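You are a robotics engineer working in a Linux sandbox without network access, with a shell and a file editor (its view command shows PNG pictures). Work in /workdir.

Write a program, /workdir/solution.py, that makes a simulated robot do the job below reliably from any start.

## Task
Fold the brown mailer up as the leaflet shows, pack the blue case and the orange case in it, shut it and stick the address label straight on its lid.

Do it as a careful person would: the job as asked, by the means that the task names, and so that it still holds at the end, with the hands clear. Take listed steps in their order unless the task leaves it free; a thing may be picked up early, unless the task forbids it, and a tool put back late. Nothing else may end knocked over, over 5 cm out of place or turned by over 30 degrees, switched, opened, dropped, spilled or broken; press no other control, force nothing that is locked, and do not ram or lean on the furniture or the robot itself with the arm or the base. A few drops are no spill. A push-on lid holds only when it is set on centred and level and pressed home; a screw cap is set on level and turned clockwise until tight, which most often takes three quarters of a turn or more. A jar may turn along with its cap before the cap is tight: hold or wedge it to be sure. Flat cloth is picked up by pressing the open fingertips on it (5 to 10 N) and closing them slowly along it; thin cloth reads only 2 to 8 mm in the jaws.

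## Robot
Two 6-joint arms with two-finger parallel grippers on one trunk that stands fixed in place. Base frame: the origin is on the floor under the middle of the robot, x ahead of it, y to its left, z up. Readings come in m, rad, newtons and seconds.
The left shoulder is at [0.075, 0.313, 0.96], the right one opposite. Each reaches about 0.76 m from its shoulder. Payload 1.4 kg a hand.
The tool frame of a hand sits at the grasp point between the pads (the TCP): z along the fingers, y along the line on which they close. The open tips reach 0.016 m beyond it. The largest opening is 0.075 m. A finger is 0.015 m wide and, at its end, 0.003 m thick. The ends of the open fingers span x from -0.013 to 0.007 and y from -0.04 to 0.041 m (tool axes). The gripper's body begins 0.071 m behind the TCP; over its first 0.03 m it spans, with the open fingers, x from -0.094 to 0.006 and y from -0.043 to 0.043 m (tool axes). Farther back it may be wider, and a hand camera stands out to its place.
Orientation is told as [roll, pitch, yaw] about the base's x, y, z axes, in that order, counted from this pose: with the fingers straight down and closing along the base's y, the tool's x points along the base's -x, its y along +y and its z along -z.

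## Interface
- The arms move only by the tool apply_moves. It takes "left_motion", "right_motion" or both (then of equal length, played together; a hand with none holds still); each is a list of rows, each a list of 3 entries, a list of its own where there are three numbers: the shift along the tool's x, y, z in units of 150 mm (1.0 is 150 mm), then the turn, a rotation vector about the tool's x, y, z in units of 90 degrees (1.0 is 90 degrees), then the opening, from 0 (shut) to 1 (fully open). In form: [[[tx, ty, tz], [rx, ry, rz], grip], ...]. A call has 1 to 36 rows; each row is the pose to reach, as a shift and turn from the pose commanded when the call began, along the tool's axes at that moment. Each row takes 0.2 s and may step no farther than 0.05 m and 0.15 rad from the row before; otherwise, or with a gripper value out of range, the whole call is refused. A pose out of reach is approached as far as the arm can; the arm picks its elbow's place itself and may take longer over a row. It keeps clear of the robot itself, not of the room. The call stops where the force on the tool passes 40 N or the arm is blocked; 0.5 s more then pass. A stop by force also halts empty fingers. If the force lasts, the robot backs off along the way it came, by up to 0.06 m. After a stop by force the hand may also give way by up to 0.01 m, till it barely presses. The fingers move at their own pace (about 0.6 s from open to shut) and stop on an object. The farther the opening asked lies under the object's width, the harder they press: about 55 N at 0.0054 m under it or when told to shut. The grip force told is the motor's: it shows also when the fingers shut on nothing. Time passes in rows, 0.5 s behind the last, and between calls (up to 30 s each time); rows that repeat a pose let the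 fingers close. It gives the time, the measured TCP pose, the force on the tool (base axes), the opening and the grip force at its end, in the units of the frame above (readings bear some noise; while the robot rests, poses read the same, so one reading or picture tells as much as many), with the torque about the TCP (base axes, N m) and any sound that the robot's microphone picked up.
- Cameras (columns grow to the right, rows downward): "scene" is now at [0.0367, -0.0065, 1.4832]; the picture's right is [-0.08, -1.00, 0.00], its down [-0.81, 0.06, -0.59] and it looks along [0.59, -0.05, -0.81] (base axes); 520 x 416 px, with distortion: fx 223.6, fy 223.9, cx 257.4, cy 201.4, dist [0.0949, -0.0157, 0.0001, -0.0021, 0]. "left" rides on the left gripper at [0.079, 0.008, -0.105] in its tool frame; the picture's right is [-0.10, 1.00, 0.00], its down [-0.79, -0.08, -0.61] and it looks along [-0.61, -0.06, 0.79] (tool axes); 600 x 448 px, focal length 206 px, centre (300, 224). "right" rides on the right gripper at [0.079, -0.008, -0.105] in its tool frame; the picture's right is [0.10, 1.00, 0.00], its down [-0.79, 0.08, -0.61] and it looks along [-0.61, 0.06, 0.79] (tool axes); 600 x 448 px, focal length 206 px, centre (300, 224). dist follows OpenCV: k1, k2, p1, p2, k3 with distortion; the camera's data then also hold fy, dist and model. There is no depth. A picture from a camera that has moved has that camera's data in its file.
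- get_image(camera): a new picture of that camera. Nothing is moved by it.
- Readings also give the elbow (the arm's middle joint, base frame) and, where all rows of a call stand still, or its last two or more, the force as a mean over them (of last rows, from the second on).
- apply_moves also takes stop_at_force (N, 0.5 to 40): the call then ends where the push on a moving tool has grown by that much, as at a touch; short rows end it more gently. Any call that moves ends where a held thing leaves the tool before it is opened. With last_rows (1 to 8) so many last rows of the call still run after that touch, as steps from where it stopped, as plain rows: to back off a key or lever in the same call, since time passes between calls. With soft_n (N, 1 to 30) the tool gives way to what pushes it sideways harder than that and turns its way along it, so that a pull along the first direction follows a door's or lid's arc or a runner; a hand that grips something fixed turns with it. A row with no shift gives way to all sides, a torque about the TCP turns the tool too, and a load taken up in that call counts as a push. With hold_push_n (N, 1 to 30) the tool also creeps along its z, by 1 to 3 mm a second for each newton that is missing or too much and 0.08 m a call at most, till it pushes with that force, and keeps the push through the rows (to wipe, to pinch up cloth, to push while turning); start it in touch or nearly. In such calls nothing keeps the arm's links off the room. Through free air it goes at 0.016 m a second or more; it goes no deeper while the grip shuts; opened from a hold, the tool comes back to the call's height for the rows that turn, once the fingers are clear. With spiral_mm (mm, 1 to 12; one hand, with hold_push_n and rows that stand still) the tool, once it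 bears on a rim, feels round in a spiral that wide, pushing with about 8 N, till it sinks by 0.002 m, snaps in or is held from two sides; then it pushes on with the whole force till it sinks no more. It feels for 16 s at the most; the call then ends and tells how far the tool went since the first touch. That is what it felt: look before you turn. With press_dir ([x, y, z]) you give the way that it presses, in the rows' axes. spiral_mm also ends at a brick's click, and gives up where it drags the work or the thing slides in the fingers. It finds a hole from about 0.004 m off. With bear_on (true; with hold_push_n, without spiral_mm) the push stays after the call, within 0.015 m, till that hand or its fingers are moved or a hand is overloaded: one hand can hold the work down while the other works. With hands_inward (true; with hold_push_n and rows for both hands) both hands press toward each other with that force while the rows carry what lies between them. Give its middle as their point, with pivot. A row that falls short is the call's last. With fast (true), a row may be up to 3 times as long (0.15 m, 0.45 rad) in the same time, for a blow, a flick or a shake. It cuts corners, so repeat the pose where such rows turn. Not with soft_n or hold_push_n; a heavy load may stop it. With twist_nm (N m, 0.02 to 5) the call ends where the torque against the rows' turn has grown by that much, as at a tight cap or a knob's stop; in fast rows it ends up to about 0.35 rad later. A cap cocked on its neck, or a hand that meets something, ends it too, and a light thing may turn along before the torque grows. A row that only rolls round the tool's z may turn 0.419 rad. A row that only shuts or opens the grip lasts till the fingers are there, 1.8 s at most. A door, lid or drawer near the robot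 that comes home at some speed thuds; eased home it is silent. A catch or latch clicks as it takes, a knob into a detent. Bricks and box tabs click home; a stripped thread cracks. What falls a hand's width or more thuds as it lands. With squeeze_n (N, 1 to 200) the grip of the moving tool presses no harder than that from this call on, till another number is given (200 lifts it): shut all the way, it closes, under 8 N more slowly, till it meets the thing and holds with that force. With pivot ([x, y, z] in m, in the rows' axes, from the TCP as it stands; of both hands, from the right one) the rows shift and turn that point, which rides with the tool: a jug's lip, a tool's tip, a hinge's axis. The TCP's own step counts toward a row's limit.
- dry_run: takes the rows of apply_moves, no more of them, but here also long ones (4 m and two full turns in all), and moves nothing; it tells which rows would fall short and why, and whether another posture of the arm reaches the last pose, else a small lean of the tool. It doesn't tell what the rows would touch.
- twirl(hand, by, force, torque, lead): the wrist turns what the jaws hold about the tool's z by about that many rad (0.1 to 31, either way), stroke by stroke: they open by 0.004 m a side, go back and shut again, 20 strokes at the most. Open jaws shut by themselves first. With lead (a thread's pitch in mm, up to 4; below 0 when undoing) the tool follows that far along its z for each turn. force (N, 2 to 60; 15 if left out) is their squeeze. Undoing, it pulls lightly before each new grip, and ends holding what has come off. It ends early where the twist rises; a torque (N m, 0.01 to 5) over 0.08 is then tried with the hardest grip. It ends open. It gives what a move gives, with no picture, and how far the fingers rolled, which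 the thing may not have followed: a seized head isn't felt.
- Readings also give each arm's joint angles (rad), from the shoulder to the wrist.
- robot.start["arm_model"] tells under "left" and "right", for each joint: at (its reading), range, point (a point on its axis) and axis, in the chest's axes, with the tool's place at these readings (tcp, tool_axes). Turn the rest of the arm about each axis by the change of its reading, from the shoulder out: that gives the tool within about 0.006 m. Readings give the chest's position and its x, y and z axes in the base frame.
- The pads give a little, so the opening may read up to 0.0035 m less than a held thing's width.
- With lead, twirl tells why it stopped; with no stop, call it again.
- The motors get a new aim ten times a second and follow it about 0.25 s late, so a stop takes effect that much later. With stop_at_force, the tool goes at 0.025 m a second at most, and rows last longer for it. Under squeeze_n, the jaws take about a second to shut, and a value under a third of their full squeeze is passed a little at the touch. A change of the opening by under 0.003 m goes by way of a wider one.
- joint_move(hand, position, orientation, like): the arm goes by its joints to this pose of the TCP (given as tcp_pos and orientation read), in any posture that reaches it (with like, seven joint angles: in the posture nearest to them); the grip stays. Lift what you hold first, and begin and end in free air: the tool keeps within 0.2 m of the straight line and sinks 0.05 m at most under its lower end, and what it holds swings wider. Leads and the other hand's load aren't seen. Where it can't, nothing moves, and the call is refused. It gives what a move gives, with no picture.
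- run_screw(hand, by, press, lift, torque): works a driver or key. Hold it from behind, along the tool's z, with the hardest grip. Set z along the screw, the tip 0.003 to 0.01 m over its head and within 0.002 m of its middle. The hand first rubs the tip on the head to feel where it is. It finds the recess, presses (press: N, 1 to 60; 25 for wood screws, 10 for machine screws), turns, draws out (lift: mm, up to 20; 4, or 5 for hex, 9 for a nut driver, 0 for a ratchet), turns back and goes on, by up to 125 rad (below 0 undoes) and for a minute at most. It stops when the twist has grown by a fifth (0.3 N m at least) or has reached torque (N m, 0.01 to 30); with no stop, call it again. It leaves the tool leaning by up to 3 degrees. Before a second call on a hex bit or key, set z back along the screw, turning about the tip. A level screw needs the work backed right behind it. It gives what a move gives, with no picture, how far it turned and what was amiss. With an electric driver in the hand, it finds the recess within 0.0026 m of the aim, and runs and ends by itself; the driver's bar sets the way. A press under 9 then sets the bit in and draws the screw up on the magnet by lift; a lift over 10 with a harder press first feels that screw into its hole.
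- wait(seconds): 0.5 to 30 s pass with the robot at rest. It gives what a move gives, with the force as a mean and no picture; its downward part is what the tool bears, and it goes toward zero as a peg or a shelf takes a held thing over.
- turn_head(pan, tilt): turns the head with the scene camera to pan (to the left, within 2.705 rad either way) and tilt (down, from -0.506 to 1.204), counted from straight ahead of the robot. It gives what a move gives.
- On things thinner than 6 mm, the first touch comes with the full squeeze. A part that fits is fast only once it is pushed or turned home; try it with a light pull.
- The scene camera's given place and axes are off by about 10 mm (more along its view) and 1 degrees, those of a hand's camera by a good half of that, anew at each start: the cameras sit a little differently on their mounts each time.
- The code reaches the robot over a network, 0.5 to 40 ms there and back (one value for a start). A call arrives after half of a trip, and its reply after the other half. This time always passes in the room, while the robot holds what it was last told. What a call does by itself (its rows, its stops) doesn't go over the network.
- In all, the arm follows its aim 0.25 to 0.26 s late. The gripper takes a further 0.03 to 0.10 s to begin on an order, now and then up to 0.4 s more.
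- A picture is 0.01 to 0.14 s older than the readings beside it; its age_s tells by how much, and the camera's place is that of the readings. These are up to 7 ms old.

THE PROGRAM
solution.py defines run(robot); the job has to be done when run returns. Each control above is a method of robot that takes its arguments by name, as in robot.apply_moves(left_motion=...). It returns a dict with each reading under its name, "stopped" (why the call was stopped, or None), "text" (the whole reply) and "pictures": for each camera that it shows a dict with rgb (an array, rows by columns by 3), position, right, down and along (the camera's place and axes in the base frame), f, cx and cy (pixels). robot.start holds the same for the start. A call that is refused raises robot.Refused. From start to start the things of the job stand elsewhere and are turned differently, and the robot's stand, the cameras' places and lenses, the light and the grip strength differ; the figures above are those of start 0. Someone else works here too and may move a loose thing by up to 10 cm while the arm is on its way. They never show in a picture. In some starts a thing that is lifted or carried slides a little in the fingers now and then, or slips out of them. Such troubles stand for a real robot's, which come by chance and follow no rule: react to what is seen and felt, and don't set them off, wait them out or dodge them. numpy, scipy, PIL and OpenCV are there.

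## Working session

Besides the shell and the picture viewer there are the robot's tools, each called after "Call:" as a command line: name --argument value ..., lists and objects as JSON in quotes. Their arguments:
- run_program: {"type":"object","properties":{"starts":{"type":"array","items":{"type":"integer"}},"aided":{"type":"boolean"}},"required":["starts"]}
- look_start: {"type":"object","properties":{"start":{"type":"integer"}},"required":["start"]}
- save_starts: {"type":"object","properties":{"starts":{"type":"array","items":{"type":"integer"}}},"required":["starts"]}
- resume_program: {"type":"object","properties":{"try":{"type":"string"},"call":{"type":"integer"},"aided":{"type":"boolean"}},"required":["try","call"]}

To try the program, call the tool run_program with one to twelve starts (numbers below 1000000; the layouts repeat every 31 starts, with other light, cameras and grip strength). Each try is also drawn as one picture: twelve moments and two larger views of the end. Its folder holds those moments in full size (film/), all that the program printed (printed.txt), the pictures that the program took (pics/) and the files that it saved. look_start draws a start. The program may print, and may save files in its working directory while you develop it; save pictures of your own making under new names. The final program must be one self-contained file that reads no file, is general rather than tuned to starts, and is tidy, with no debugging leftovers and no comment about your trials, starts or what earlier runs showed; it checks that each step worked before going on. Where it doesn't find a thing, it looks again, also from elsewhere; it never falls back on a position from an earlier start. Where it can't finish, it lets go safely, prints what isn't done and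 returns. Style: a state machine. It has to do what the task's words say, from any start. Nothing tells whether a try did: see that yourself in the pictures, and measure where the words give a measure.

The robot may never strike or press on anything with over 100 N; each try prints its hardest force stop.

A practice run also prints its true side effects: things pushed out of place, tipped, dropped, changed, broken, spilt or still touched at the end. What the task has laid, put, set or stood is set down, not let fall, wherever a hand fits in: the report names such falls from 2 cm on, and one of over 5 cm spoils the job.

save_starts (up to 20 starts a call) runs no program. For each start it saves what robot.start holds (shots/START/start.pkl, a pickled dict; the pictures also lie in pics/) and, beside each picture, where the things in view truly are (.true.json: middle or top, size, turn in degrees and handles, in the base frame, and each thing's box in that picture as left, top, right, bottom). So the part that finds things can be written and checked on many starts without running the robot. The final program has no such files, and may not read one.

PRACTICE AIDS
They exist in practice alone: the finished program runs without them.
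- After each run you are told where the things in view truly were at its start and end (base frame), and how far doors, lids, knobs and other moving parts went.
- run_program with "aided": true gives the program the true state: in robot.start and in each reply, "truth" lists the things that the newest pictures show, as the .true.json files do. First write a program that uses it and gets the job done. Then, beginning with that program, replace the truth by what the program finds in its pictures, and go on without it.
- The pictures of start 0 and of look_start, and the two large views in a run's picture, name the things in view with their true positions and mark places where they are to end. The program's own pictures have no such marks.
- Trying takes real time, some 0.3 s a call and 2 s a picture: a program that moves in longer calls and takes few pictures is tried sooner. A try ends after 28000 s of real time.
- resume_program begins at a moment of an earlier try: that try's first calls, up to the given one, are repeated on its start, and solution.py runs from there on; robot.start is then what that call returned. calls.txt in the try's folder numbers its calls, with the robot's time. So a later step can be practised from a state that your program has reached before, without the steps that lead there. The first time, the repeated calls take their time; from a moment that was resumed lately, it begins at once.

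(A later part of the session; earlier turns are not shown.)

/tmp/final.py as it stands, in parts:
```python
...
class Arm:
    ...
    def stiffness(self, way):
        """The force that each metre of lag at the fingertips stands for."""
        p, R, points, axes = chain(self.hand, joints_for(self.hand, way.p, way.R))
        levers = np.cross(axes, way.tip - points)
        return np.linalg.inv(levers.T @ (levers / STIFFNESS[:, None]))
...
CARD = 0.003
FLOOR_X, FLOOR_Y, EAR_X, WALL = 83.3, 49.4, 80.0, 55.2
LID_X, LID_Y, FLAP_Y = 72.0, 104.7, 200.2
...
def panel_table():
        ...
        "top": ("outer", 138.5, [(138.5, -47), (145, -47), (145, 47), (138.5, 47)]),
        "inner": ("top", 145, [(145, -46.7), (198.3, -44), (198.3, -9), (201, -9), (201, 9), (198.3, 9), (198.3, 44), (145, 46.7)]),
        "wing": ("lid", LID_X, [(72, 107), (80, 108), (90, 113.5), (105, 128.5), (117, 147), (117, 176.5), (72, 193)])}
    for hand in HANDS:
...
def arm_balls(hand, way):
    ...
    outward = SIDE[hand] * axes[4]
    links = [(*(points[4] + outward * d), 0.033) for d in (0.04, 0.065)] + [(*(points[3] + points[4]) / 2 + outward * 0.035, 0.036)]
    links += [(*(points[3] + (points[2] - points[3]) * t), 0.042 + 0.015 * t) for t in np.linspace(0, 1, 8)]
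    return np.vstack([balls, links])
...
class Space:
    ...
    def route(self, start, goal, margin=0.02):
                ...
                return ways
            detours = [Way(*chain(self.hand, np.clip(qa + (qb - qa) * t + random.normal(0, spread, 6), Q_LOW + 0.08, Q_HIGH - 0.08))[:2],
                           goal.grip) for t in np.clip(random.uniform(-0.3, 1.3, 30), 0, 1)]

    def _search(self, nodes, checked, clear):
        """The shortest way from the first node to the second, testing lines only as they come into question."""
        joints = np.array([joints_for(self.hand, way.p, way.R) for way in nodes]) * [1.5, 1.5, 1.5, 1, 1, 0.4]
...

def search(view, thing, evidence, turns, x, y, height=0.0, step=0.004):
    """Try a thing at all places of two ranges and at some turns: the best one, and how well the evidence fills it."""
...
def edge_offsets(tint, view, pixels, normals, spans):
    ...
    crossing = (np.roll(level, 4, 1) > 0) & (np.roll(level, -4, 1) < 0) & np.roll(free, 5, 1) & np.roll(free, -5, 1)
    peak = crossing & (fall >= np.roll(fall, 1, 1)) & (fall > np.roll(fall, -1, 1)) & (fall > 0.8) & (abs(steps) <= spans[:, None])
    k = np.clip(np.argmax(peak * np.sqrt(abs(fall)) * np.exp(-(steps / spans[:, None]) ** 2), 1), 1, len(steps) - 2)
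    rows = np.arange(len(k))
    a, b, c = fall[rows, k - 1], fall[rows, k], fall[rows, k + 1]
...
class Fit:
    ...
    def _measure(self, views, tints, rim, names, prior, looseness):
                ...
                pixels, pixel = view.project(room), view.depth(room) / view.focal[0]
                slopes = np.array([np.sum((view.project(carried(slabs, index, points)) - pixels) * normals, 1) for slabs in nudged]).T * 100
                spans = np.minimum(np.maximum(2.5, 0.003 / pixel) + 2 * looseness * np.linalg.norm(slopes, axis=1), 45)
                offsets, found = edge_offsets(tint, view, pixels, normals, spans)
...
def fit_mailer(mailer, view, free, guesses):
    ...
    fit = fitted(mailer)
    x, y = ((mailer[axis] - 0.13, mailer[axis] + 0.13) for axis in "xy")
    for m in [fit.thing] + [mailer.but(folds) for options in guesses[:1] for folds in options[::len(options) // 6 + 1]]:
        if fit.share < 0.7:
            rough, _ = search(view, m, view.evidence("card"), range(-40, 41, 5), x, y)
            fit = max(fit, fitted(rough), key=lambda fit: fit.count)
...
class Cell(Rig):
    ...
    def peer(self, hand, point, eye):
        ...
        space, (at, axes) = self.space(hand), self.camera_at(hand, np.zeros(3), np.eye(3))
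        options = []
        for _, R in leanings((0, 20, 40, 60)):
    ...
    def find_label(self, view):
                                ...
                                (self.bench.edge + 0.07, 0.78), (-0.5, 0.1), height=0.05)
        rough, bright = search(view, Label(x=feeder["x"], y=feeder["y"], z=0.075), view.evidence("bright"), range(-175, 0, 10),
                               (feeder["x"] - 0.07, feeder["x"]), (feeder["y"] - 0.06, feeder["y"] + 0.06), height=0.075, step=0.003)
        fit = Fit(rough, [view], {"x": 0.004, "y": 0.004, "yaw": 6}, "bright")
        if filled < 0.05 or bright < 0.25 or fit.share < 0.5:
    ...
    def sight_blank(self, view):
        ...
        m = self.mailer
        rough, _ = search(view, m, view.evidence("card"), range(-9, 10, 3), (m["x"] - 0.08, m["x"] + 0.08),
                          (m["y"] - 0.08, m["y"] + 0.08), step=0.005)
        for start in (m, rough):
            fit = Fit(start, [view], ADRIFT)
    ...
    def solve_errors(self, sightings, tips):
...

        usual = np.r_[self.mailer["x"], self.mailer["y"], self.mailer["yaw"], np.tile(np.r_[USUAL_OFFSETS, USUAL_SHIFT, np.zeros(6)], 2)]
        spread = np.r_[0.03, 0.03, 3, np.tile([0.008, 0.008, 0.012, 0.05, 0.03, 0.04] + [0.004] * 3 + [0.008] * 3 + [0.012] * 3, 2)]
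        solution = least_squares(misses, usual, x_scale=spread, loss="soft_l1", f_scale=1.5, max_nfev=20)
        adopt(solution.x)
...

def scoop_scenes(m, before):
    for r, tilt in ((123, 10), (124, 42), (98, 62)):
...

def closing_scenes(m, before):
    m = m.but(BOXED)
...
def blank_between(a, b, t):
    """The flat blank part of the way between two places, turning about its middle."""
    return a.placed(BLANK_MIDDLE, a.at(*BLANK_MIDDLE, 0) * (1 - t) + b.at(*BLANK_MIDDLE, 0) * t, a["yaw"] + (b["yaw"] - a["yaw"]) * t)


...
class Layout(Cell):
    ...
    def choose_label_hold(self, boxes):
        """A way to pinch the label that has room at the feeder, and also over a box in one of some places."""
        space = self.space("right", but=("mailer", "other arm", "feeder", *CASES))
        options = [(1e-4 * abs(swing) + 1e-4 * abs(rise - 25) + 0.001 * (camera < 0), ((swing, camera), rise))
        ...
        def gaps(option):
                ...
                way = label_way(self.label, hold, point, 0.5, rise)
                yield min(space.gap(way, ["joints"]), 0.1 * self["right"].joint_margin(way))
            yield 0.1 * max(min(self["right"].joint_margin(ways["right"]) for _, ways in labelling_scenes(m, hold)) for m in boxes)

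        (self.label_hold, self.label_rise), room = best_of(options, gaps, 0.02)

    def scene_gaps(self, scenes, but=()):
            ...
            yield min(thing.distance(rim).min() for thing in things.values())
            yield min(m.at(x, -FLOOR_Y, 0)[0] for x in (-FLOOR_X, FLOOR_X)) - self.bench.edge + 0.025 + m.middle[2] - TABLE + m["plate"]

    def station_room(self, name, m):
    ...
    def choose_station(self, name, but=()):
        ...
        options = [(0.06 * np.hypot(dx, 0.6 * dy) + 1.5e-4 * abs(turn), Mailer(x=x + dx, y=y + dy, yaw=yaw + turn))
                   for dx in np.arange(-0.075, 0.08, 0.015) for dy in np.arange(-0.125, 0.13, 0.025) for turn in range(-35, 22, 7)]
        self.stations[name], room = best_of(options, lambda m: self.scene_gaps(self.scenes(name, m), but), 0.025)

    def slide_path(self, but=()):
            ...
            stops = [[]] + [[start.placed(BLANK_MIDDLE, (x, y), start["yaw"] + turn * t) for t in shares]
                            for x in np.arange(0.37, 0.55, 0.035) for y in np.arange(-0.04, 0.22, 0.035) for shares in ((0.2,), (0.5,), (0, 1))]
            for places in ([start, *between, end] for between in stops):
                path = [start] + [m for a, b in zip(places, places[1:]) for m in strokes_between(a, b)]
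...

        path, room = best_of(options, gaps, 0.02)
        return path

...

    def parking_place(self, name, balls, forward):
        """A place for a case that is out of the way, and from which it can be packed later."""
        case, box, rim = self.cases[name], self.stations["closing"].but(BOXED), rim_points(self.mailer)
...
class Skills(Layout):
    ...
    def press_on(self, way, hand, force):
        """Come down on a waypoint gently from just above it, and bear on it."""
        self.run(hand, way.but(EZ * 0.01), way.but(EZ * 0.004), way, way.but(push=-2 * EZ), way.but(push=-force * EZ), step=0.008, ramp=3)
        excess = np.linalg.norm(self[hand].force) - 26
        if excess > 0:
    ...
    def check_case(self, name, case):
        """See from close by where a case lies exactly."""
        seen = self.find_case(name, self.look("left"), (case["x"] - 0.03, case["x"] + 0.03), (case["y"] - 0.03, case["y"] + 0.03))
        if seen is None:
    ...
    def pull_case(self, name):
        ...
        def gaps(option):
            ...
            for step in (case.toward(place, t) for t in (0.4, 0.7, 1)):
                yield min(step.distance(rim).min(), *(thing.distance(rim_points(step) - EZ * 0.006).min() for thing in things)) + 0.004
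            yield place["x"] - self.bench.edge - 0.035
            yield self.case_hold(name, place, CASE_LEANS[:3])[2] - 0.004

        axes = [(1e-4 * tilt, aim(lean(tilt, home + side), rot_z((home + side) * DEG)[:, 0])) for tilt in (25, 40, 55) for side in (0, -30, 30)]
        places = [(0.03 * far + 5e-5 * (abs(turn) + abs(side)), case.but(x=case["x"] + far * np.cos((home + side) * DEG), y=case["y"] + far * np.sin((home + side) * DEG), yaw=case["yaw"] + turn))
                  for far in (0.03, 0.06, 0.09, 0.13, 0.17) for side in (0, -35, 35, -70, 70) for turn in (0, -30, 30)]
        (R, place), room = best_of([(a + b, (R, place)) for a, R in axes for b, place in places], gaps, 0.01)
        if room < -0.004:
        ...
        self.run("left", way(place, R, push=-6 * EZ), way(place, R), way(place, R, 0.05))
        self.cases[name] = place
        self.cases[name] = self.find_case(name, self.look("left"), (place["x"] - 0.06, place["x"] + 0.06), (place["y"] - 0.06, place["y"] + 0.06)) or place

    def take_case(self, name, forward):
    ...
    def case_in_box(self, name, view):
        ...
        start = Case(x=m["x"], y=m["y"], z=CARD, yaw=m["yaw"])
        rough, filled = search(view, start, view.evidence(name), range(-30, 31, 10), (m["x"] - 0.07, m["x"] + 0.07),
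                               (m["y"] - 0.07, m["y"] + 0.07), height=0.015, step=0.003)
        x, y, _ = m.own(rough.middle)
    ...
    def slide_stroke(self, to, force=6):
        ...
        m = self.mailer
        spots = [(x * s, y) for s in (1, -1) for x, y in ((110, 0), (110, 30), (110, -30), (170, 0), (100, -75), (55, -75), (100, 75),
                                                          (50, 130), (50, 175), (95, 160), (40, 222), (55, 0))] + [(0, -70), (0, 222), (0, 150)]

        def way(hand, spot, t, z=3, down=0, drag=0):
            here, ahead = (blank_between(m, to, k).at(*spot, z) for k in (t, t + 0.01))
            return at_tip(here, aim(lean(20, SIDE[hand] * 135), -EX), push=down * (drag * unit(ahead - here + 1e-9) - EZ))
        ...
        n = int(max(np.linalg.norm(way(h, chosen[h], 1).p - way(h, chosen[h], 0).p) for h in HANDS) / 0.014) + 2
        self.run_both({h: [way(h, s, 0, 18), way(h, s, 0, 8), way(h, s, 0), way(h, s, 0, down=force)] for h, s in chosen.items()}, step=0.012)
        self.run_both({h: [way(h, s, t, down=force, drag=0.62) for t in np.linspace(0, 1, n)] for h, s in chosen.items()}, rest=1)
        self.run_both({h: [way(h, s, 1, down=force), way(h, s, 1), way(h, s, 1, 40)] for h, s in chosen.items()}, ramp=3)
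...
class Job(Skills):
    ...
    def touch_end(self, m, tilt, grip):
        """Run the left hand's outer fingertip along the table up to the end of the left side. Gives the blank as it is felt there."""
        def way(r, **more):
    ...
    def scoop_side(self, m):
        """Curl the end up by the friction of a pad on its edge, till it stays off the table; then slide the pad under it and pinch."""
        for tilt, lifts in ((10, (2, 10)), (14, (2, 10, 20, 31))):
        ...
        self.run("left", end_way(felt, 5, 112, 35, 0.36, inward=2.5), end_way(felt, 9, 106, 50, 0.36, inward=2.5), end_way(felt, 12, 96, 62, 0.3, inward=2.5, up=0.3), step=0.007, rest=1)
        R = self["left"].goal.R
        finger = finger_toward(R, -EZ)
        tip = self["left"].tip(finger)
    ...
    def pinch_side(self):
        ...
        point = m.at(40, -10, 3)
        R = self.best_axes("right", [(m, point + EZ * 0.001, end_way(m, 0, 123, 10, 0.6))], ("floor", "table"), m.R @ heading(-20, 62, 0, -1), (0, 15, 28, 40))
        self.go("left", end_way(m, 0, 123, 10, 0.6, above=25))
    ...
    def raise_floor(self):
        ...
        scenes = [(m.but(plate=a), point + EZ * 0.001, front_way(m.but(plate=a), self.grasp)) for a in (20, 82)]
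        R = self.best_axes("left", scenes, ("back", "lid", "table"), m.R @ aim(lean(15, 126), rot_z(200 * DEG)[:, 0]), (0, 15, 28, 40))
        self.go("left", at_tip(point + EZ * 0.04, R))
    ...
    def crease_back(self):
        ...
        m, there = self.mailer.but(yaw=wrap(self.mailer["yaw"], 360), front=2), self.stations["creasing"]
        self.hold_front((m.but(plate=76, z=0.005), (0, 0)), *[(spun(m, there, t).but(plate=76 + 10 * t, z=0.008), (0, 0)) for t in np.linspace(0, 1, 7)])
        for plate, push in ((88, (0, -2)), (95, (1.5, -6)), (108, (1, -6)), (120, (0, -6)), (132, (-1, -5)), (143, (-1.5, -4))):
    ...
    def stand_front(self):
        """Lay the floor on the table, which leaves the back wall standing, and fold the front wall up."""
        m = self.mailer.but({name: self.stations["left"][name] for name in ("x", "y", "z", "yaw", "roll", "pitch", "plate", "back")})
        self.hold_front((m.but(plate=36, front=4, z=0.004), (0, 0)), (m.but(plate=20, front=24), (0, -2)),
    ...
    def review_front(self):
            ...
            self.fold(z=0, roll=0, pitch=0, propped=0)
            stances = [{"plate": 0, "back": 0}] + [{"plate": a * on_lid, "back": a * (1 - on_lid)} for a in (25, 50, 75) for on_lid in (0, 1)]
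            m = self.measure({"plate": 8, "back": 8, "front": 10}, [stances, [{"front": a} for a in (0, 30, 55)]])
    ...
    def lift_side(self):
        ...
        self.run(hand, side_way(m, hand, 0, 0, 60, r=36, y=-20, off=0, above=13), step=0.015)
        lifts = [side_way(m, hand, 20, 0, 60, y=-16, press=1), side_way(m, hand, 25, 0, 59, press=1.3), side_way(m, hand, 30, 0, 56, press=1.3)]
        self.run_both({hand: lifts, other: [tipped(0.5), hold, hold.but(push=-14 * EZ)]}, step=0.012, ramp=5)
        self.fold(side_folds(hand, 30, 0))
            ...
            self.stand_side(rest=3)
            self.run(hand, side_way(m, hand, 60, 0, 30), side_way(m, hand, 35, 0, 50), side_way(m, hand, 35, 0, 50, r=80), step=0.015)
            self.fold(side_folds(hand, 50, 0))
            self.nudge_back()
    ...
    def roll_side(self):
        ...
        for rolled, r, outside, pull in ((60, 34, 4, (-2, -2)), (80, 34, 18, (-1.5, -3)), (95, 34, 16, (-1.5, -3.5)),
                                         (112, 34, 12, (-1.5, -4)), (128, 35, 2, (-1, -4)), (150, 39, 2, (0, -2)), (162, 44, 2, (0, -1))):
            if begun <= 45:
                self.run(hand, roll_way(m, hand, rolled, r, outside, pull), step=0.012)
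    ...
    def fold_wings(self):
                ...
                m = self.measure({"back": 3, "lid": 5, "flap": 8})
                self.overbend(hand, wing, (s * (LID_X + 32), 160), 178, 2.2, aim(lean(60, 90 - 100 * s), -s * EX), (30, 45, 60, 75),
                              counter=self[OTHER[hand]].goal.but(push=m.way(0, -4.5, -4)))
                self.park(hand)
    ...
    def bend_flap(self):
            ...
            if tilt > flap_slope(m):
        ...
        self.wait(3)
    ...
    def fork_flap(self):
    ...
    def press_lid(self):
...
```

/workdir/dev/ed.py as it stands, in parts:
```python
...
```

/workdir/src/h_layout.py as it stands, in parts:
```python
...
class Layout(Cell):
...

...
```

```bash
cd /workdir && cp -r src src_bak_0315 && python - <<'E'
exec(open('/workdir/dev/ed.py').read())
sub('c','FLOOR_X, FLOOR_Y, EAR_X, WALL = 83.3, 49.4, 80.0, 55.2','FLOOR_X, FLOOR_Y, EAR_X = 83.3, 49.4, 80.0')
sub('c','''[(145, -46.7), (198.3, -44), (198.3, -9), (201, -9), (201, 9), (198.3, 9), (198.3, 44), (145, 46.7)]),''','''[(145, -46.7), (198.3, -44), (198.3, -9), (201, -9),
                               (201, 9), (198.3, 9), (198.3, 44), (145, 46.7)]),''')
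sub('c','''for d in (0.04, 0.065)] + [(*(points[3] + points[4]) / 2 + outward * 0.035, 0.036)]''','''for d in (0.04, 0.065)]
    links += [(*(points[3] + points[4]) / 2 + outward * 0.035, 0.036)]''')
cut('d','''            detours = [Way(*chain(self.hand, np.clip(qa''','''
    def _search''','''            postures = [qa + (qb - qa) * t + random.normal(0, spread, 6) for t in np.clip(random.uniform(-0.3, 1.3, 30), 0, 1)]
            detours = [Way(*chain(self.hand, np.clip(q, Q_LOW + 0.08, Q_HIGH - 0.08))[:2], goal.grip) for q in postures]
''')
sub('e','''    peak = crossing & (fall >= np.roll(fall, 1, 1)) & (fall > np.roll(fall, -1, 1)) & (fall > 0.8) & (abs(steps) <= spans[:, None])
''','''    peak = crossing & (fall >= np.roll(fall, 1, 1)) & (fall > np.roll(fall, -1, 1))
    peak &= (fall > 0.8) & (abs(steps) <= spans[:, None])
''')
sub('e','''                slopes = np.array([np.sum((view.project(carried(slabs, index, points)) - pixels) * normals, 1) for slabs in nudged]).T * 100
''','''                moves = [view.project(carried(slabs, index, points)) - pixels for slabs in nudged]
                slopes = np.array([np.sum(move * normals, 1) for move in moves]).T * 100
''')
sub('e','''def search(view''','''def around(thing, reach):
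    """The ranges of x and y within some reach of a thing."""
    return [(thing[axis] - reach, thing[axis] + reach) for axis in "xy"]


def search(view''')
sub('e','''    x, y = ((mailer[axis] - 0.13, mailer[axis] + 0.13) for axis in "xy")
''','')
sub('e','range(-40, 41, 5), x, y)','range(-40, 41, 5), *around(mailer, 0.13))')
cut('f','''        rough, bright = search(view, Label''','''        fit = Fit(rough, [view], {"x": 0.004, "y": 0.004, "yaw": 6}''','''        x, y = feeder["x"], feeder["y"]
        rough, bright = search(view, Label(x=x, y=y, z=0.075), view.evidence("bright"), range(-175, 0, 10),
                               (x - 0.07, x), (y - 0.06, y + 0.06), height=0.075, step=0.003)
''')
cut('f','''        rough, _ = search(view, m, view.evidence("card"), range(-9, 10, 3)''','''        for start in (m, rough)''','''        rough, _ = search(view, m, view.evidence("card"), range(-9, 10, 3), *around(m, 0.08), step=0.005)
''')
cut('f','''        usual = np.r_[self.mailer["x"]''','''        solution = ''','''        arm_usual = np.r_[USUAL_OFFSETS, USUAL_SHIFT, np.zeros(6)]
        arm_spread = [0.008, 0.008, 0.012, 0.05, 0.03, 0.04] + [0.004] * 3 + [0.008] * 3 + [0.012] * 3
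        usual = np.r_[self.mailer["x"], self.mailer["y"], self.mailer["yaw"], arm_usual, arm_usual]
        spread = np.r_[0.03, 0.03, 3, arm_spread, arm_spread]
''')
sub('h','''    return a.placed(BLANK_MIDDLE, a.at(*BLANK_MIDDLE, 0) * (1 - t) + b.at(*BLANK_MIDDLE, 0) * t, a["yaw"] + (b["yaw"] - a["yaw"]) * t)
''','''    middle = a.at(*BLANK_MIDDLE, 0) * (1 - t) + b.at(*BLANK_MIDDLE, 0) * t
    return a.placed(BLANK_MIDDLE, middle, a["yaw"] + (b["yaw"] - a["yaw"]) * t)
''')
cut('h','''        space = self.space("right", but=("mailer", "other arm", "feeder"''','''        options = ''','''        arm, space = self["right"], self.space("right", but=("mailer", "other arm", "feeder", *CASES))
''')
sub('h','0.1 * self["right"].joint_margin(way))','0.1 * arm.joint_margin(way))')
sub('h','max(min(self["right"].joint_margin(ways["right"])','max(min(arm.joint_margin(ways["right"])')
sub('h','''        (self.label_hold, self.label_rise), room = best_of(options, gaps, 0.02)
        note("label hold", self.label_hold, self.label_rise, "room %.0f" % (room * 1000))  #DEV''','''        (self.label_hold, self.label_rise), _ = best_of(options, gaps, 0.02)
        note("label hold", self.label_hold, self.label_rise, "room %.0f" % (_ * 1000))  #DEV''')
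sub('h','''            yield min(m.at(x, -FLOOR_Y, 0)[0] for x in (-FLOOR_X, FLOOR_X)) - self.bench.edge + 0.025 + m.middle[2] - TABLE + m["plate"]
''','''            front = min(m.at(x, -FLOOR_Y, 0)[0] for x in (-FLOOR_X, FLOOR_X))
            yield front - self.bench.edge + 0.025 + m.middle[2] - TABLE + m["plate"]
''')
sub('h','''for dy in np.arange(-0.125, 0.13, 0.025) for turn in range(-35, 22, 7)]
        self.stations[name], room =''','''for dy in np.arange(-0.125, 0.13, 0.025)
                   for turn in range(-35, 22, 7)]
        self.stations[name], _ =''')
sub('h','self.stations[name], "room %.0f" % (room * 1000))','self.stations[name], "room %.0f" % (_ * 1000))')
sub('h','''for y in np.arange(-0.04, 0.22, 0.035) for shares in ((0.2,), (0.5,), (0, 1))]''','''for y in np.arange(-0.04, 0.22, 0.035)
                            for shares in ((0.2,), (0.5,), (0, 1))]''')
sub('h','''        path, room = best_of(options, gaps, 0.02)
        note("slide path", *path[1:], "room %.0f" % (room * 1000))''','''        path, _ = best_of(options, gaps, 0.02)
        note("slide path", *path[1:], "room %.0f" % (_ * 1000))''')
cut('h','''        rooms = [0.12 * self["left"].joint_margin''','''
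    def parking_place''','''        rooms = [gap + LOW_CLUTTER * (thing == "bench") for way in ways for thing, gap in space.gaps(way).items()
                 if thing not in ("table", "joints", *flat)]
        return min(rooms + [0.12 * self["left"].joint_margin(way) for way in ways])
''')
sub('h','def scoop_scenes(m, before)','def scoop_scenes(m, _)')
sub('h','def closing_scenes(m, before)','def closing_scenes(m, _)')
sub('b','''        p, R, points, axes = chain(self.hand, joints_for(self.hand, way.p, way.R))
''','''        points, axes = chain(self.hand, joints_for(self.hand, way.p, way.R))[2:]
''')
sub('i','''way.but(push=-2 * EZ), way.but(push=-force * EZ), step=0.008, ramp=3)''','''way.but(push=-2 * EZ), way.but(push=-force * EZ),
                 step=0.008, ramp=3)''')
sub('i','''                yield min(step.distance(rim).min(), *(thing.distance(rim_points(step) - EZ * 0.006).min() for thing in things)) + 0.004
''','''                yield step.distance(rim).min() + 0.004
                yield min(thing.distance(rim_points(step) - EZ * 0.006).min() for thing in things) + 0.004
''')
cut('i','''        axes = [(1e-4 * tilt, aim(lean(tilt, home''','''        (R, place), room''','''        def drawn(far, side, turn):
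            x, y, _ = case.middle + rot_z((home + side) * DEG)[:, 0] * far
            return case.but(x=x, y=y, yaw=case["yaw"] + turn)

        axes = [(1e-4 * tilt, aim(lean(tilt, home + side), rot_z((home + side) * DEG)[:, 0]))
                for tilt in (25, 40, 55) for side in (0, -30, 30)]
        places = [(0.03 * far + 5e-5 * (abs(turn) + abs(side)), drawn(far, side, turn))
                  for far in (0.03, 0.06, 0.09, 0.13, 0.17) for side in (0, -35, 35, -70, 70) for turn in (0, -30, 30)]
''')
sub('i','''        self.cases[name] = place
        self.cases[name] = self.find_case(name, self.look("left"), (place["x"] - 0.06, place["x"] + 0.06), (place["y"] - 0.06, place["y"] + 0.06)) or place
''','''        self.cases[name] = self.find_case(name, self.look("left"), *around(place, 0.06)) or place
''')
sub('i','''(case["x"] - 0.03, case["x"] + 0.03), (case["y"] - 0.03, case["y"] + 0.03))''','*around(case, 0.03))')
sub('i','''range(-30, 31, 10), (m["x"] - 0.07, m["x"] + 0.07),
                               (m["y"] - 0.07, m["y"] + 0.07), height=0.015, step=0.003)''','''range(-30, 31, 10), *around(m, 0.07), height=0.015, step=0.003)''')
cut('i','''        spots = [(x * s, y) for s in (1, -1)''','''
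        def way(hand, spot, t''','''        halves = ((110, 0), (110, 30), (110, -30), (170, 0), (100, -75), (55, -75), (100, 75),
                  (50, 130), (50, 175), (95, 160), (40, 222), (55, 0))
        spots = [(x * s, y) for s in (1, -1) for x, y in halves] + [(0, -70), (0, 222), (0, 150)]
''')
sub('i','''way(h, s, 0, down=force)] for h, s in chosen.items()}, step=0.012)''','''way(h, s, 0, down=force)]
                       for h, s in chosen.items()}, step=0.012)''')
sub('j','"""Run the left hand\'s outer fingertip along the table up to the end of the left side. Gives the blank as it is felt there."""','"""Run a left fingertip along the table up to the end of the left side. Gives the blank as it is felt there."""')
cut('j','''        """Curl the end up by''','''        R = self["left"].goal.R
''','''        """Curl the end up by a pad's friction on its edge, till it stays off the table; then slide the pad under it and pinch."""
        for tilt, lifts in ((10, (2, 10)), (14, (2, 10, 20, 31))):
            way = partial(end_way, self.touch_end(m, tilt, 0.55))
            self.run("left", way(0, 115, tilt, 0.55, inward=4), way(2, 115, tilt, 0.55, inward=4), step=0.005, ramp=1.5)
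            self.run("left", *[way(lift, 114, tilt, 0.55, inward=3.5, up=0.5) for lift in lifts[1:]],
                     step=0.009, rest=len(lifts) // 2)
            dev_side('up')  #DEV
            self.run("left", way(lifts[-1] / 3, 115, tilt, 0.55, inward=1.5), way(lifts[-1] / 3, 127, tilt, 0.55), step=0.012)
            dev_side('off')  #DEV
        self.run("left", way(0, 125, 25, 0.36, above=4), way(0, 123, 25, 0.36, down=2),
                 way(0, 114, 25, 0.36, inward=2.5, down=2), step=0.007, ramp=1.5)
        dev_side('in')  #DEV
        self.run("left", way(5, 112, 35, 0.36, inward=2.5), way(9, 106, 50, 0.36, inward=2.5),
                 way(12, 96, 62, 0.3, inward=2.5, up=0.3), step=0.007, rest=1)
        dev_side('under')  #DEV
''')
sub('j','''        R = self.best_axes("right", [(m, point + EZ * 0.001, end_way(m, 0, 123, 10, 0.6))], ("floor", "table"), m.R''','''        scenes = [(m, point + EZ * 0.001, end_way(m, 0, 123, 10, 0.6))]
        R = self.best_axes("right", scenes, ("floor", "table"), m.R''')
sub('j','''        R = self.best_axes("left", scenes, ("back", "lid", "table"), m.R @ aim(lean(15, 126), rot_z(200 * DEG)[:, 0]), (0, 15, 28, 40))''','''        usual = m.R @ aim(lean(15, 126), rot_z(200 * DEG)[:, 0])
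        R = self.best_axes("left", scenes, ("back", "lid", "table"), usual, (0, 15, 28, 40))''')
sub('j','''        self.hold_front((m.but(plate=76, z=0.005), (0, 0)), *[(spun(m, there, t).but(plate=76 + 10 * t, z=0.008), (0, 0)) for t in np.linspace(0, 1, 7)])''','''        turning = [(spun(m, there, t).but(plate=76 + 10 * t, z=0.008), (0, 0)) for t in np.linspace(0, 1, 7)]
        self.hold_front((m.but(plate=76, z=0.005), (0, 0)), *turning)''')
sub('j','''        m = self.mailer.but({name: self.stations["left"][name] for name in ("x", "y", "z", "yaw", "roll", "pitch", "plate", "back")})''','''        station = self.stations["left"]
        m = self.mailer.but({name: station[name] for name in ("x", "y", "z", "yaw", "roll", "pitch", "plate", "back")})''')
sub('j','''[{"plate": 0, "back": 0}] + [{"plate": a * on_lid, "back": a * (1 - on_lid)} for a in (25, 50, 75) for on_lid in (0, 1)]''','''[{"plate": 0, "back": 0} | {fold: a} for a in (0, 25, 50, 75) for fold in ("back", "plate")]''')
sub('j','''        lifts = [side_way(m, hand, 20, 0, 60, y=-16, press=1), side_way(m, hand, 25, 0, 59, press=1.3), side_way(m, hand, 30, 0, 56, press=1.3)]''','''        lifts = [side_way(m, hand, 20, 0, 60, y=-16, press=1), side_way(m, hand, 25, 0, 59, press=1.3),
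                 side_way(m, hand, 30, 0, 56, press=1.3)]''')
sub('j','''side_way(m, hand, 35, 0, 50), side_way(m, hand, 35, 0, 50, r=80), step=0.015)''','''side_way(m, hand, 35, 0, 50), side_way(m, hand, 35, 0, 50, r=80),
                     step=0.015)''')
sub('j','''(112, 34, 12, (-1.5, -4)), (128, 35, 2, (-1, -4)), (150, 39, 2, (0, -2)), (162, 44, 2, (0, -1))):''','''(112, 34, 12, (-1.5, -4)), (128, 35, 2, (-1, -4)), (150, 39, 2, (0, -2)),
                                         (162, 44, 2, (0, -1))):''')
sub('j','''aim(lean(60, 90 - 100 * s), -s * EX), (30, 45, 60, 75),
                              counter''','''aim(lean(60, 90 - 100 * s), -s * EX),
                              (30, 45, 60, 75), counter''')
sub('j','''                self.run("right", flap_grip(m.but(lid=lid, flap=tilt + 9 - lid), "right", BENDING_X, tilt, push=(0.7, -2.5)), step=0.015)''','''                bent = m.but(lid=lid, flap=tilt + 9 - lid)
                self.run("right", flap_grip(bent, "right", BENDING_X, tilt, push=(0.7, -2.5)), step=0.015)''')
sub('j','''        self.run("left", *[flap_span(self.mailer, 0, grip, force * firm) for grip, force in ((0.55, 2.4), (0.47, 1.8), (FORK, 1.4))], rest=1)''','''        spans = [flap_span(self.mailer, 0, grip, force * firm) for grip, force in ((0.55, 2.4), (0.47, 1.8), (FORK, 1.4))]
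        self.run("left", *spans, rest=1)''')
sub('j','''        self.run("right", *[lid_press(m.but(lid=lid), press=force) for lid, force in ((90, 3), (95, 4), (98, 6))], step=0.008, rest=1)''','''        presses = [lid_press(m.but(lid=lid), press=force) for lid, force in ((90, 3), (95, 4), (98, 6))]
        self.run("right", *presses, step=0.008, rest=1)''')
sub('j','"""Hold the label over the lid and look at both. Gives the box as the right hand has to take it to be, for the label to land right."""','''"""Hold the label over the lid and look at both.
        Gives the box as the right hand has to take it to be, for the label to land right."""''')
sub('j','(x - 0.025, x + 0.025), (y - 0.025, y + 0.025), z - TABLE, 0.002)','*around(usual, 0.025), z - TABLE, 0.002)')
sub('j','''            self.run("left", *[wipe_way(m, x, y, z, down) for z, down in ((72, 0), (62, 0), (58, 2), (58, 6))], step=0.008, rest=1)
            self.run("left", wipe_way(m, x, y, 58), wipe_way(m, x, y, 72), step=0.008, ramp=3)''','''            way = partial(wipe_way, m, x, y)
            self.run("left", way(72), way(62), way(58, 2), way(58, 6), step=0.008, rest=1)
            self.run("left", way(58), way(72), step=0.008, ramp=3)''')
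E
./fin.sh /tmp/final.py; grep -n "def withdraw" -A3 /tmp/final.py | head -5; ./mk.sh <<'E'
def run(robot): dev_run(robot)
E
```

```text
2685 lines; 0 over 140; 0 over 130; longest 130
1673:    def withdraw(self, hand):
1674-        """Let go and draw a hand back from the work, whatever it was doing."""
1675-        arm = self[hand]
1676-        if not self.parked(hand):
```

Call:
run_program --starts '[74,84,85,86,87,88,89,90,91,92,93,94]' --aided true

```text
start 74: the program ran to its end; ended at 820 s after 451 calls; force stops 0; side effects: none; picture: runs/125_start74/film.png
truly, at the start (base frame, m): brown mailer middle [0.38, 0.001, 0.741], turned -118.0 degrees; blue case middle [0.309, 0.281, 0.748], turned 117.0 degrees; brown mailer inside top [0.383, -0.001, 0.743], turned -118.0 degrees; orange case middle [0.427, 0.333, 0.748], turned 79.0 degrees; address label middle [0.48, -0.281, 0.815], turned -79.0 degrees; brown mailer left front ear middle [0.36, 0.126, 0.741], turned to -0.0 degrees (shut 90.0, open 0.0); brown mailer left inner wall middle [0.46, 0.153, 0.741], turned to -0.0 degrees (shut 90.0, open 0.0); brown mailer left wall top middle [0.446, 0.126, 0.741], turned to -0.0 degrees (shut 90.0, open 0.0); brown mailer left outer wall middle [0.431, 0.099, 0.741], turned to -0.0 degrees (shut 90.0, open 0.0); green knurled adaptor middle [0.46, -0.675, 0.767], turned -90.0 degrees; brown mailer front wall middle [0.312, 0.037, 0.741], turned to 0.0 degrees (shut 90.0, open 0.0); label feeder middle [0.527, -0.272, 0.777], turned -79.0 degrees; brown mailer left back ear middle [0.494, 0.055, 0.741], turned to 0.0 degrees (shut 90.0, open 0.0); yellow lead middle [0.313, 0.512, 0.743]; green lead middle [0.397, 0.512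, 0.743]; yellow knurled adaptor middle [0.58, -0.675, 0.767], turned -90.0 degrees
truly, at the end (base frame, m): brown mailer middle [0.451, 0.064, 0.741], turned -83.0 degrees; address label middle [0.456, 0.047, 0.796], turned -83.0 degrees; yellow lead middle [0.313, 0.512, 0.743]; green lead middle [0.397, 0.512, 0.743]; yellow plug middle [0.29, 0.638, 0.747], turned 5.0 degrees; yellow plug middle [0.336, 0.638, 0.747], turned 1.0 degrees; green plug middle [0.374, 0.638, 0.747], turned 177.0 degrees; label feeder middle [0.527, -0.272, 0.777], turned -79.0 degrees; green plug middle [0.42, 0.638, 0.747], turned 1.0 degrees; brown mailer left wall top middle [0.441, 0.143, 0.797], turned to 82.6 degrees (shut 90.0, open 0.0); brown mailer left front ear middle [0.41, 0.139, 0.77], turned to 89.8 degrees (shut 90.0, open 0.0); green knurled adaptor middle [0.46, -0.675, 0.767], turned -90.0 degrees; brown mailer left outer wall middle [0.441, 0.147, 0.769], turned to 89.5 degrees (shut 90.0, open 0.0); brown mailer left inner wall middle [0.442, 0.139, 0.771], turned to 96.6 degrees (shut 90.0, open 0.0); brown mailer lid middle [0.452, 0.064, 0.794], turned to 91.4 degrees (shut 90.0, open 0.0); brown mailer front wall middle [0.398, 0.057, 0.768], turned to 81.7 degrees (shut 90.0, open 0.0)
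truly, parts that move: brown mailer left front ear turns from 90 (shut) to 0 (open) degrees: -0 at the start, -0.9 to 154.8 on the way, 89.8 at the end; brown mailer left inner wall turns from 90 (shut) to 0 (open) degrees: -0 at the start, -2.9 to 109.6 on the way, 96.6 at the end; brown mailer left wall top turns from 90 (shut) to 0 (open) degrees: -0 at the start, -2.3 to 90.9 on the way, 82.6 at the end; brown mailer left outer wall turns from 90 (shut) to 0 (open) degrees: -0 at the start, -0 to 90.5 on the way, 89.5 at the end; brown mailer front wall turns from 90 (shut) to 0 (open) degrees: 0 at the start, -3.5 to 88.9 on the way, 81.7 at the end; brown mailer left back ear turns from 90 (shut) to 0 (open) degrees: 0 at the start, -5.2 to 156.5 on the way, 89.4 at the end; brown mailer right inner wall turns from 90 (shut) to 0 (open) degrees: -0 at the start, -0 to 110 on the way, 99 at the end; brown mailer back wall turns from 90 (shut) to 0 (open) degrees: -0 at the start, -0 to 139.8 on the way, 91.4 at the end

start 84: the program ran to its end; ended at 887 s after 466 calls; force stops 0; side effects: none; picture: runs/125_start84/film.png
truly, at the start (base frame, m): brown mailer middle [0.443, -0.041, 0.741], turned -15.0 degrees; blue case middle [0.383, 0.301, 0.748], turned -168.0 degrees; brown mailer inside top [0.444, -0.037, 0.743], turned -15.0 degrees; orange case middle [0.626, 0.235, 0.748], turned -180.0 degrees; address label middle [0.495, -0.363, 0.815], turned -90.0 degrees; brown mailer left lid wing middle [0.394, 0.131, 0.741], turned to 0.0 degrees (shut 90.0, open 0.0); brown mailer left back ear middle [0.365, 0.059, 0.741], turned to 0.0 degrees (shut 90.0, open 0.0); brown mailer left inner wall middle [0.277, 0.005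, 0.741], turned to -0.0 degrees (shut 90.0, open 0.0); brown mailer left wall top middle [0.306, -0.003, 0.741], turned to -0.0 degrees (shut 90.0, open 0.0); brown mailer left outer wall middle [0.336, -0.011, 0.741], turned to -0.0 degrees (shut 90.0, open 0.0); brown mailer left front ear middle [0.325, -0.087, 0.741], turned to -0.0 degrees (shut 90.0, open 0.0); brown mailer lid middle [0.483, 0.106, 0.741], turned to -0.0 degrees (shut 90.0, open 0.0); brown mailer back wall middle [0.463, 0.034, 0.741], turned to -0.0 degrees (shut 90.0, open 0.0); brown mailer tuck flap middle [0.502, 0.175, 0.741], turned to -0.0 degrees (shut 90.0, open 0.0); brown mailer front wall middle [0.422, -0.115, 0.741], turned to 0.0 degrees (shut 90.0, open 0.0); brown mailer right lid wing middle [0.572, 0.082, 0.741], turned to 0.0 degrees (shut 90.0, open 0.0)
truly, at the end (base frame, m): brown mailer middle [0.453, 0.067, 0.741], turned -81.0 degrees; address label middle [0.456, 0.048, 0.796], turned -81.0 degrees; yellow lead middle [0.363, 0.462, 0.743]; green lead middle [0.447, 0.462, 0.743]; yellow plug middle [0.34, 0.588, 0.747], turned 5.0 degrees; yellow plug middle [0.386, 0.588, 0.747], turned 1.0 degrees; green plug middle [0.424, 0.588, 0.747], turned 178.0 degrees; label feeder middle [0.543, -0.363, 0.777], turned -90.0 degrees; brown mailer left wall top middle [0.44, 0.146, 0.797], turned to 80.0 degrees (shut 90.0, open 0.0); brown mailer left front ear middle [0.408, 0.141, 0.77], turned to 89.8 degrees (shut 90.0, open 0.0); brown mailer left outer wall middle [0.439, 0.149, 0.769], turned to 89.6 degrees (shut 90.0, open 0.0); brown mailer left inner wall middle [0.441, 0.142, 0.771], turned to 99.2 degrees (shut 90.0, open 0.0); green knurled adaptor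 middle [0.51, -0.725, 0.767], turned -90.0 degrees; brown mailer lid middle [0.453, 0.067, 0.794], turned to 91.4 degrees (shut 90.0, open 0.0); brown mailer front wall middle [0.4, 0.058, 0.768], turned to 81.3 degrees (shut 90.0, open 0.0); brown mailer tuck flap middle [0.406, 0.059, 0.768], turned to 87.9 degrees (shut 90.0, open 0.0)
truly, parts that move: brown mailer left lid wing turns from 90 (shut) to 0 (open) degrees: 0 at the start, 0 to 172 on the way, 100 at the end; brown mailer left back ear turns from 90 (shut) to 0 (open) degrees: 0 at the start, -4.6 to 159.4 on the way, 89.4 at the end; brown mailer left inner wall turns from 90 (shut) to 0 (open) degrees: -0 at the start, -1.9 to 110.9 on the way, 99.2 at the end; brown mailer left wall top turns from 90 (shut) to 0 (open) degrees: -0 at the start, -1.8 to 89.5 on the way, 80 at the end; brown mailer left outer wall turns from 90 (shut) to 0 (open) degrees: -0 at the start, -0 to 90.5 on the way, 89.6 at the end; brown mailer left front ear turns from 90 (shut) to 0 (open) degrees: -0 at the start, -0.9 to 156 on the way, 89.8 at the end; brown mailer lid turns from 90 (shut) to 0 (open) degrees: -0 at the start, -2.7 to 91.4 on the way, 91.4 at the end; brown mailer back wall turns from 90 (shut) to 0 (open) degrees: -0 at the start, -0 to 139.8 on the way, 91.4 at the end

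start 85: the program ran to its end; ended at 855 s after 442 calls; force stops 0; side effects: none; picture: runs/125_start85/film.png
truly, at the start (base frame, m): brown mailer middle [0.432, -0.005, 0.741], turned -152.0 degrees; blue case middle [0.268, 0.223, 0.748], turned 119.0 degrees; brown mailer inside top [0.434, -0.008, 0.743], turned -152.0 degrees; orange case middle [0.384, 0.299, 0.748], turned -47.0 degrees; address label middle [0.343, -0.311, 0.815], turned -87.0 degrees; brown mailer right inner wall middle [0.281, -0.086, 0.741], turned to -0.0 degrees (shut 90.0, open 0.0); brown mailer right wall top middle [0.307, -0.072, 0.741], turned to -0.0 degrees (shut 90.0, open 0.0); brown mailer right outer wall middle [0.335, -0.057, 0.741], turned to -0.0 degrees (shut 90.0, open 0.0); brown mailer right front ear middle [0.307, 0.014, 0.741], turned to -0.0 degrees (shut 90.0, open 0.0); brown mailer front wall middle [0.396, 0.063, 0.741], turned to 0.0 degrees (shut 90.0, open 0.0); brown mailer right back ear middle [0.379, -0.119, 0.741], turned to 0.0 degrees (shut 90.0, open 0.0); brown mailer left front ear middle [0.485, 0.11, 0.741], turned to -0.0 degrees (shut 90.0, open 0.0); brown mailer right lid wing middle [0.424, -0.183, 0.741], turned to 0.0 degrees (shut 90.0, open 0.0); brown mailer back wall middle [0.469, -0.072, 0.741], turned to -0.0 degrees (shut 90.0, open 0.0); brown mailer left outer wall middle [0.53, 0.048, 0.741], turned to -0.0 degrees (shut 90.0, open 0.0); label feeder middle [0.391, -0.308, 0.777], turned -87.0 degrees
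truly, at the end (base frame, m): brown mailer middle [0.466, 0.065, 0.741], turned -81.0 degrees; address label middle [0.474, 0.044, 0.796], turned -81.0 degrees; label feeder middle [0.391, -0.308, 0.777], turned -87.0 degrees; yellow lead middle [0.263, 0.512, 0.743]; green lead middle [0.347, 0.512, 0.743]; yellow plug middle [0.286, 0.638, 0.747], turned 1.0 degrees; green plug middle [0.324, 0.638, 0.747], turned 177.0 degrees; yellow plug middle [0.24, 0.638, 0.747], turned 5.0 degrees; green plug middle [0.37, 0.638, 0.747], turned 1.0 degrees; green knurled adaptor middle [0.41, -0.675, 0.767], turned -90.0 degrees; brown mailer left wall top middle [0.454, 0.144, 0.797], turned to 82.0 degrees (shut 90.0, open 0.0); brown mailer left front ear middle [0.422, 0.139, 0.77], turned to 89.8 degrees (shut 90.0, open 0.0); brown mailer left outer wall middle [0.454, 0.147, 0.769], turned to 89.5 degrees (shut 90.0, open 0.0); brown mailer left inner wall middle [0.455, 0.14, 0.771], turned to 97.2 degrees (shut 90.0, open 0.0); yellow knurled adaptor middle [0.53, -0.675, 0.767], turned -90.0 degrees; fittings board middle [0.5, -0.705, 0.748], turned -90.0 degrees
truly, parts that move: brown mailer right inner wall turns from 90 (shut) to 0 (open) degrees: -0 at the start, -0 to 111.1 on the way, 99.2 at the end; brown mailer right wall top turns from 90 (shut) to 0 (open) degrees: -0 at the start, -0 to 86.2 on the way, 79.9 at the end; brown mailer right outer wall turns from 90 (shut) to 0 (open) degrees: -0 at the start, -1.8 to 91.2 on the way, 89.6 at the end; brown mailer right front ear turns from 90 (shut) to 0 (open) degrees: -0 at the start, -0 to 157.3 on the way, 89.8 at the end; brown mailer front wall turns from 90 (shut) to 0 (open) degrees: 0 at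 the start, -5.7 to 86.3 on the way, 81.5 at the end; brown mailer right back ear turns from 90 (shut) to 0 (open) degrees: 0 at the start, -5.2 to 153.7 on the way, 89.4 at the end; brown mailer left front ear turns from 90 (shut) to 0 (open) degrees: -0 at the start, -1.4 to 150.7 on the way, 89.8 at the end; brown mailer right lid wing turns from 90 (shut) to 0 (open) degrees: 0 at the start, 0 to 172 on the way, 97.7 at the end

start 86: the program ran to its end; ended at 804 s after 430 calls; force stops 0; side effects: none; picture: runs/125_start86/film.png
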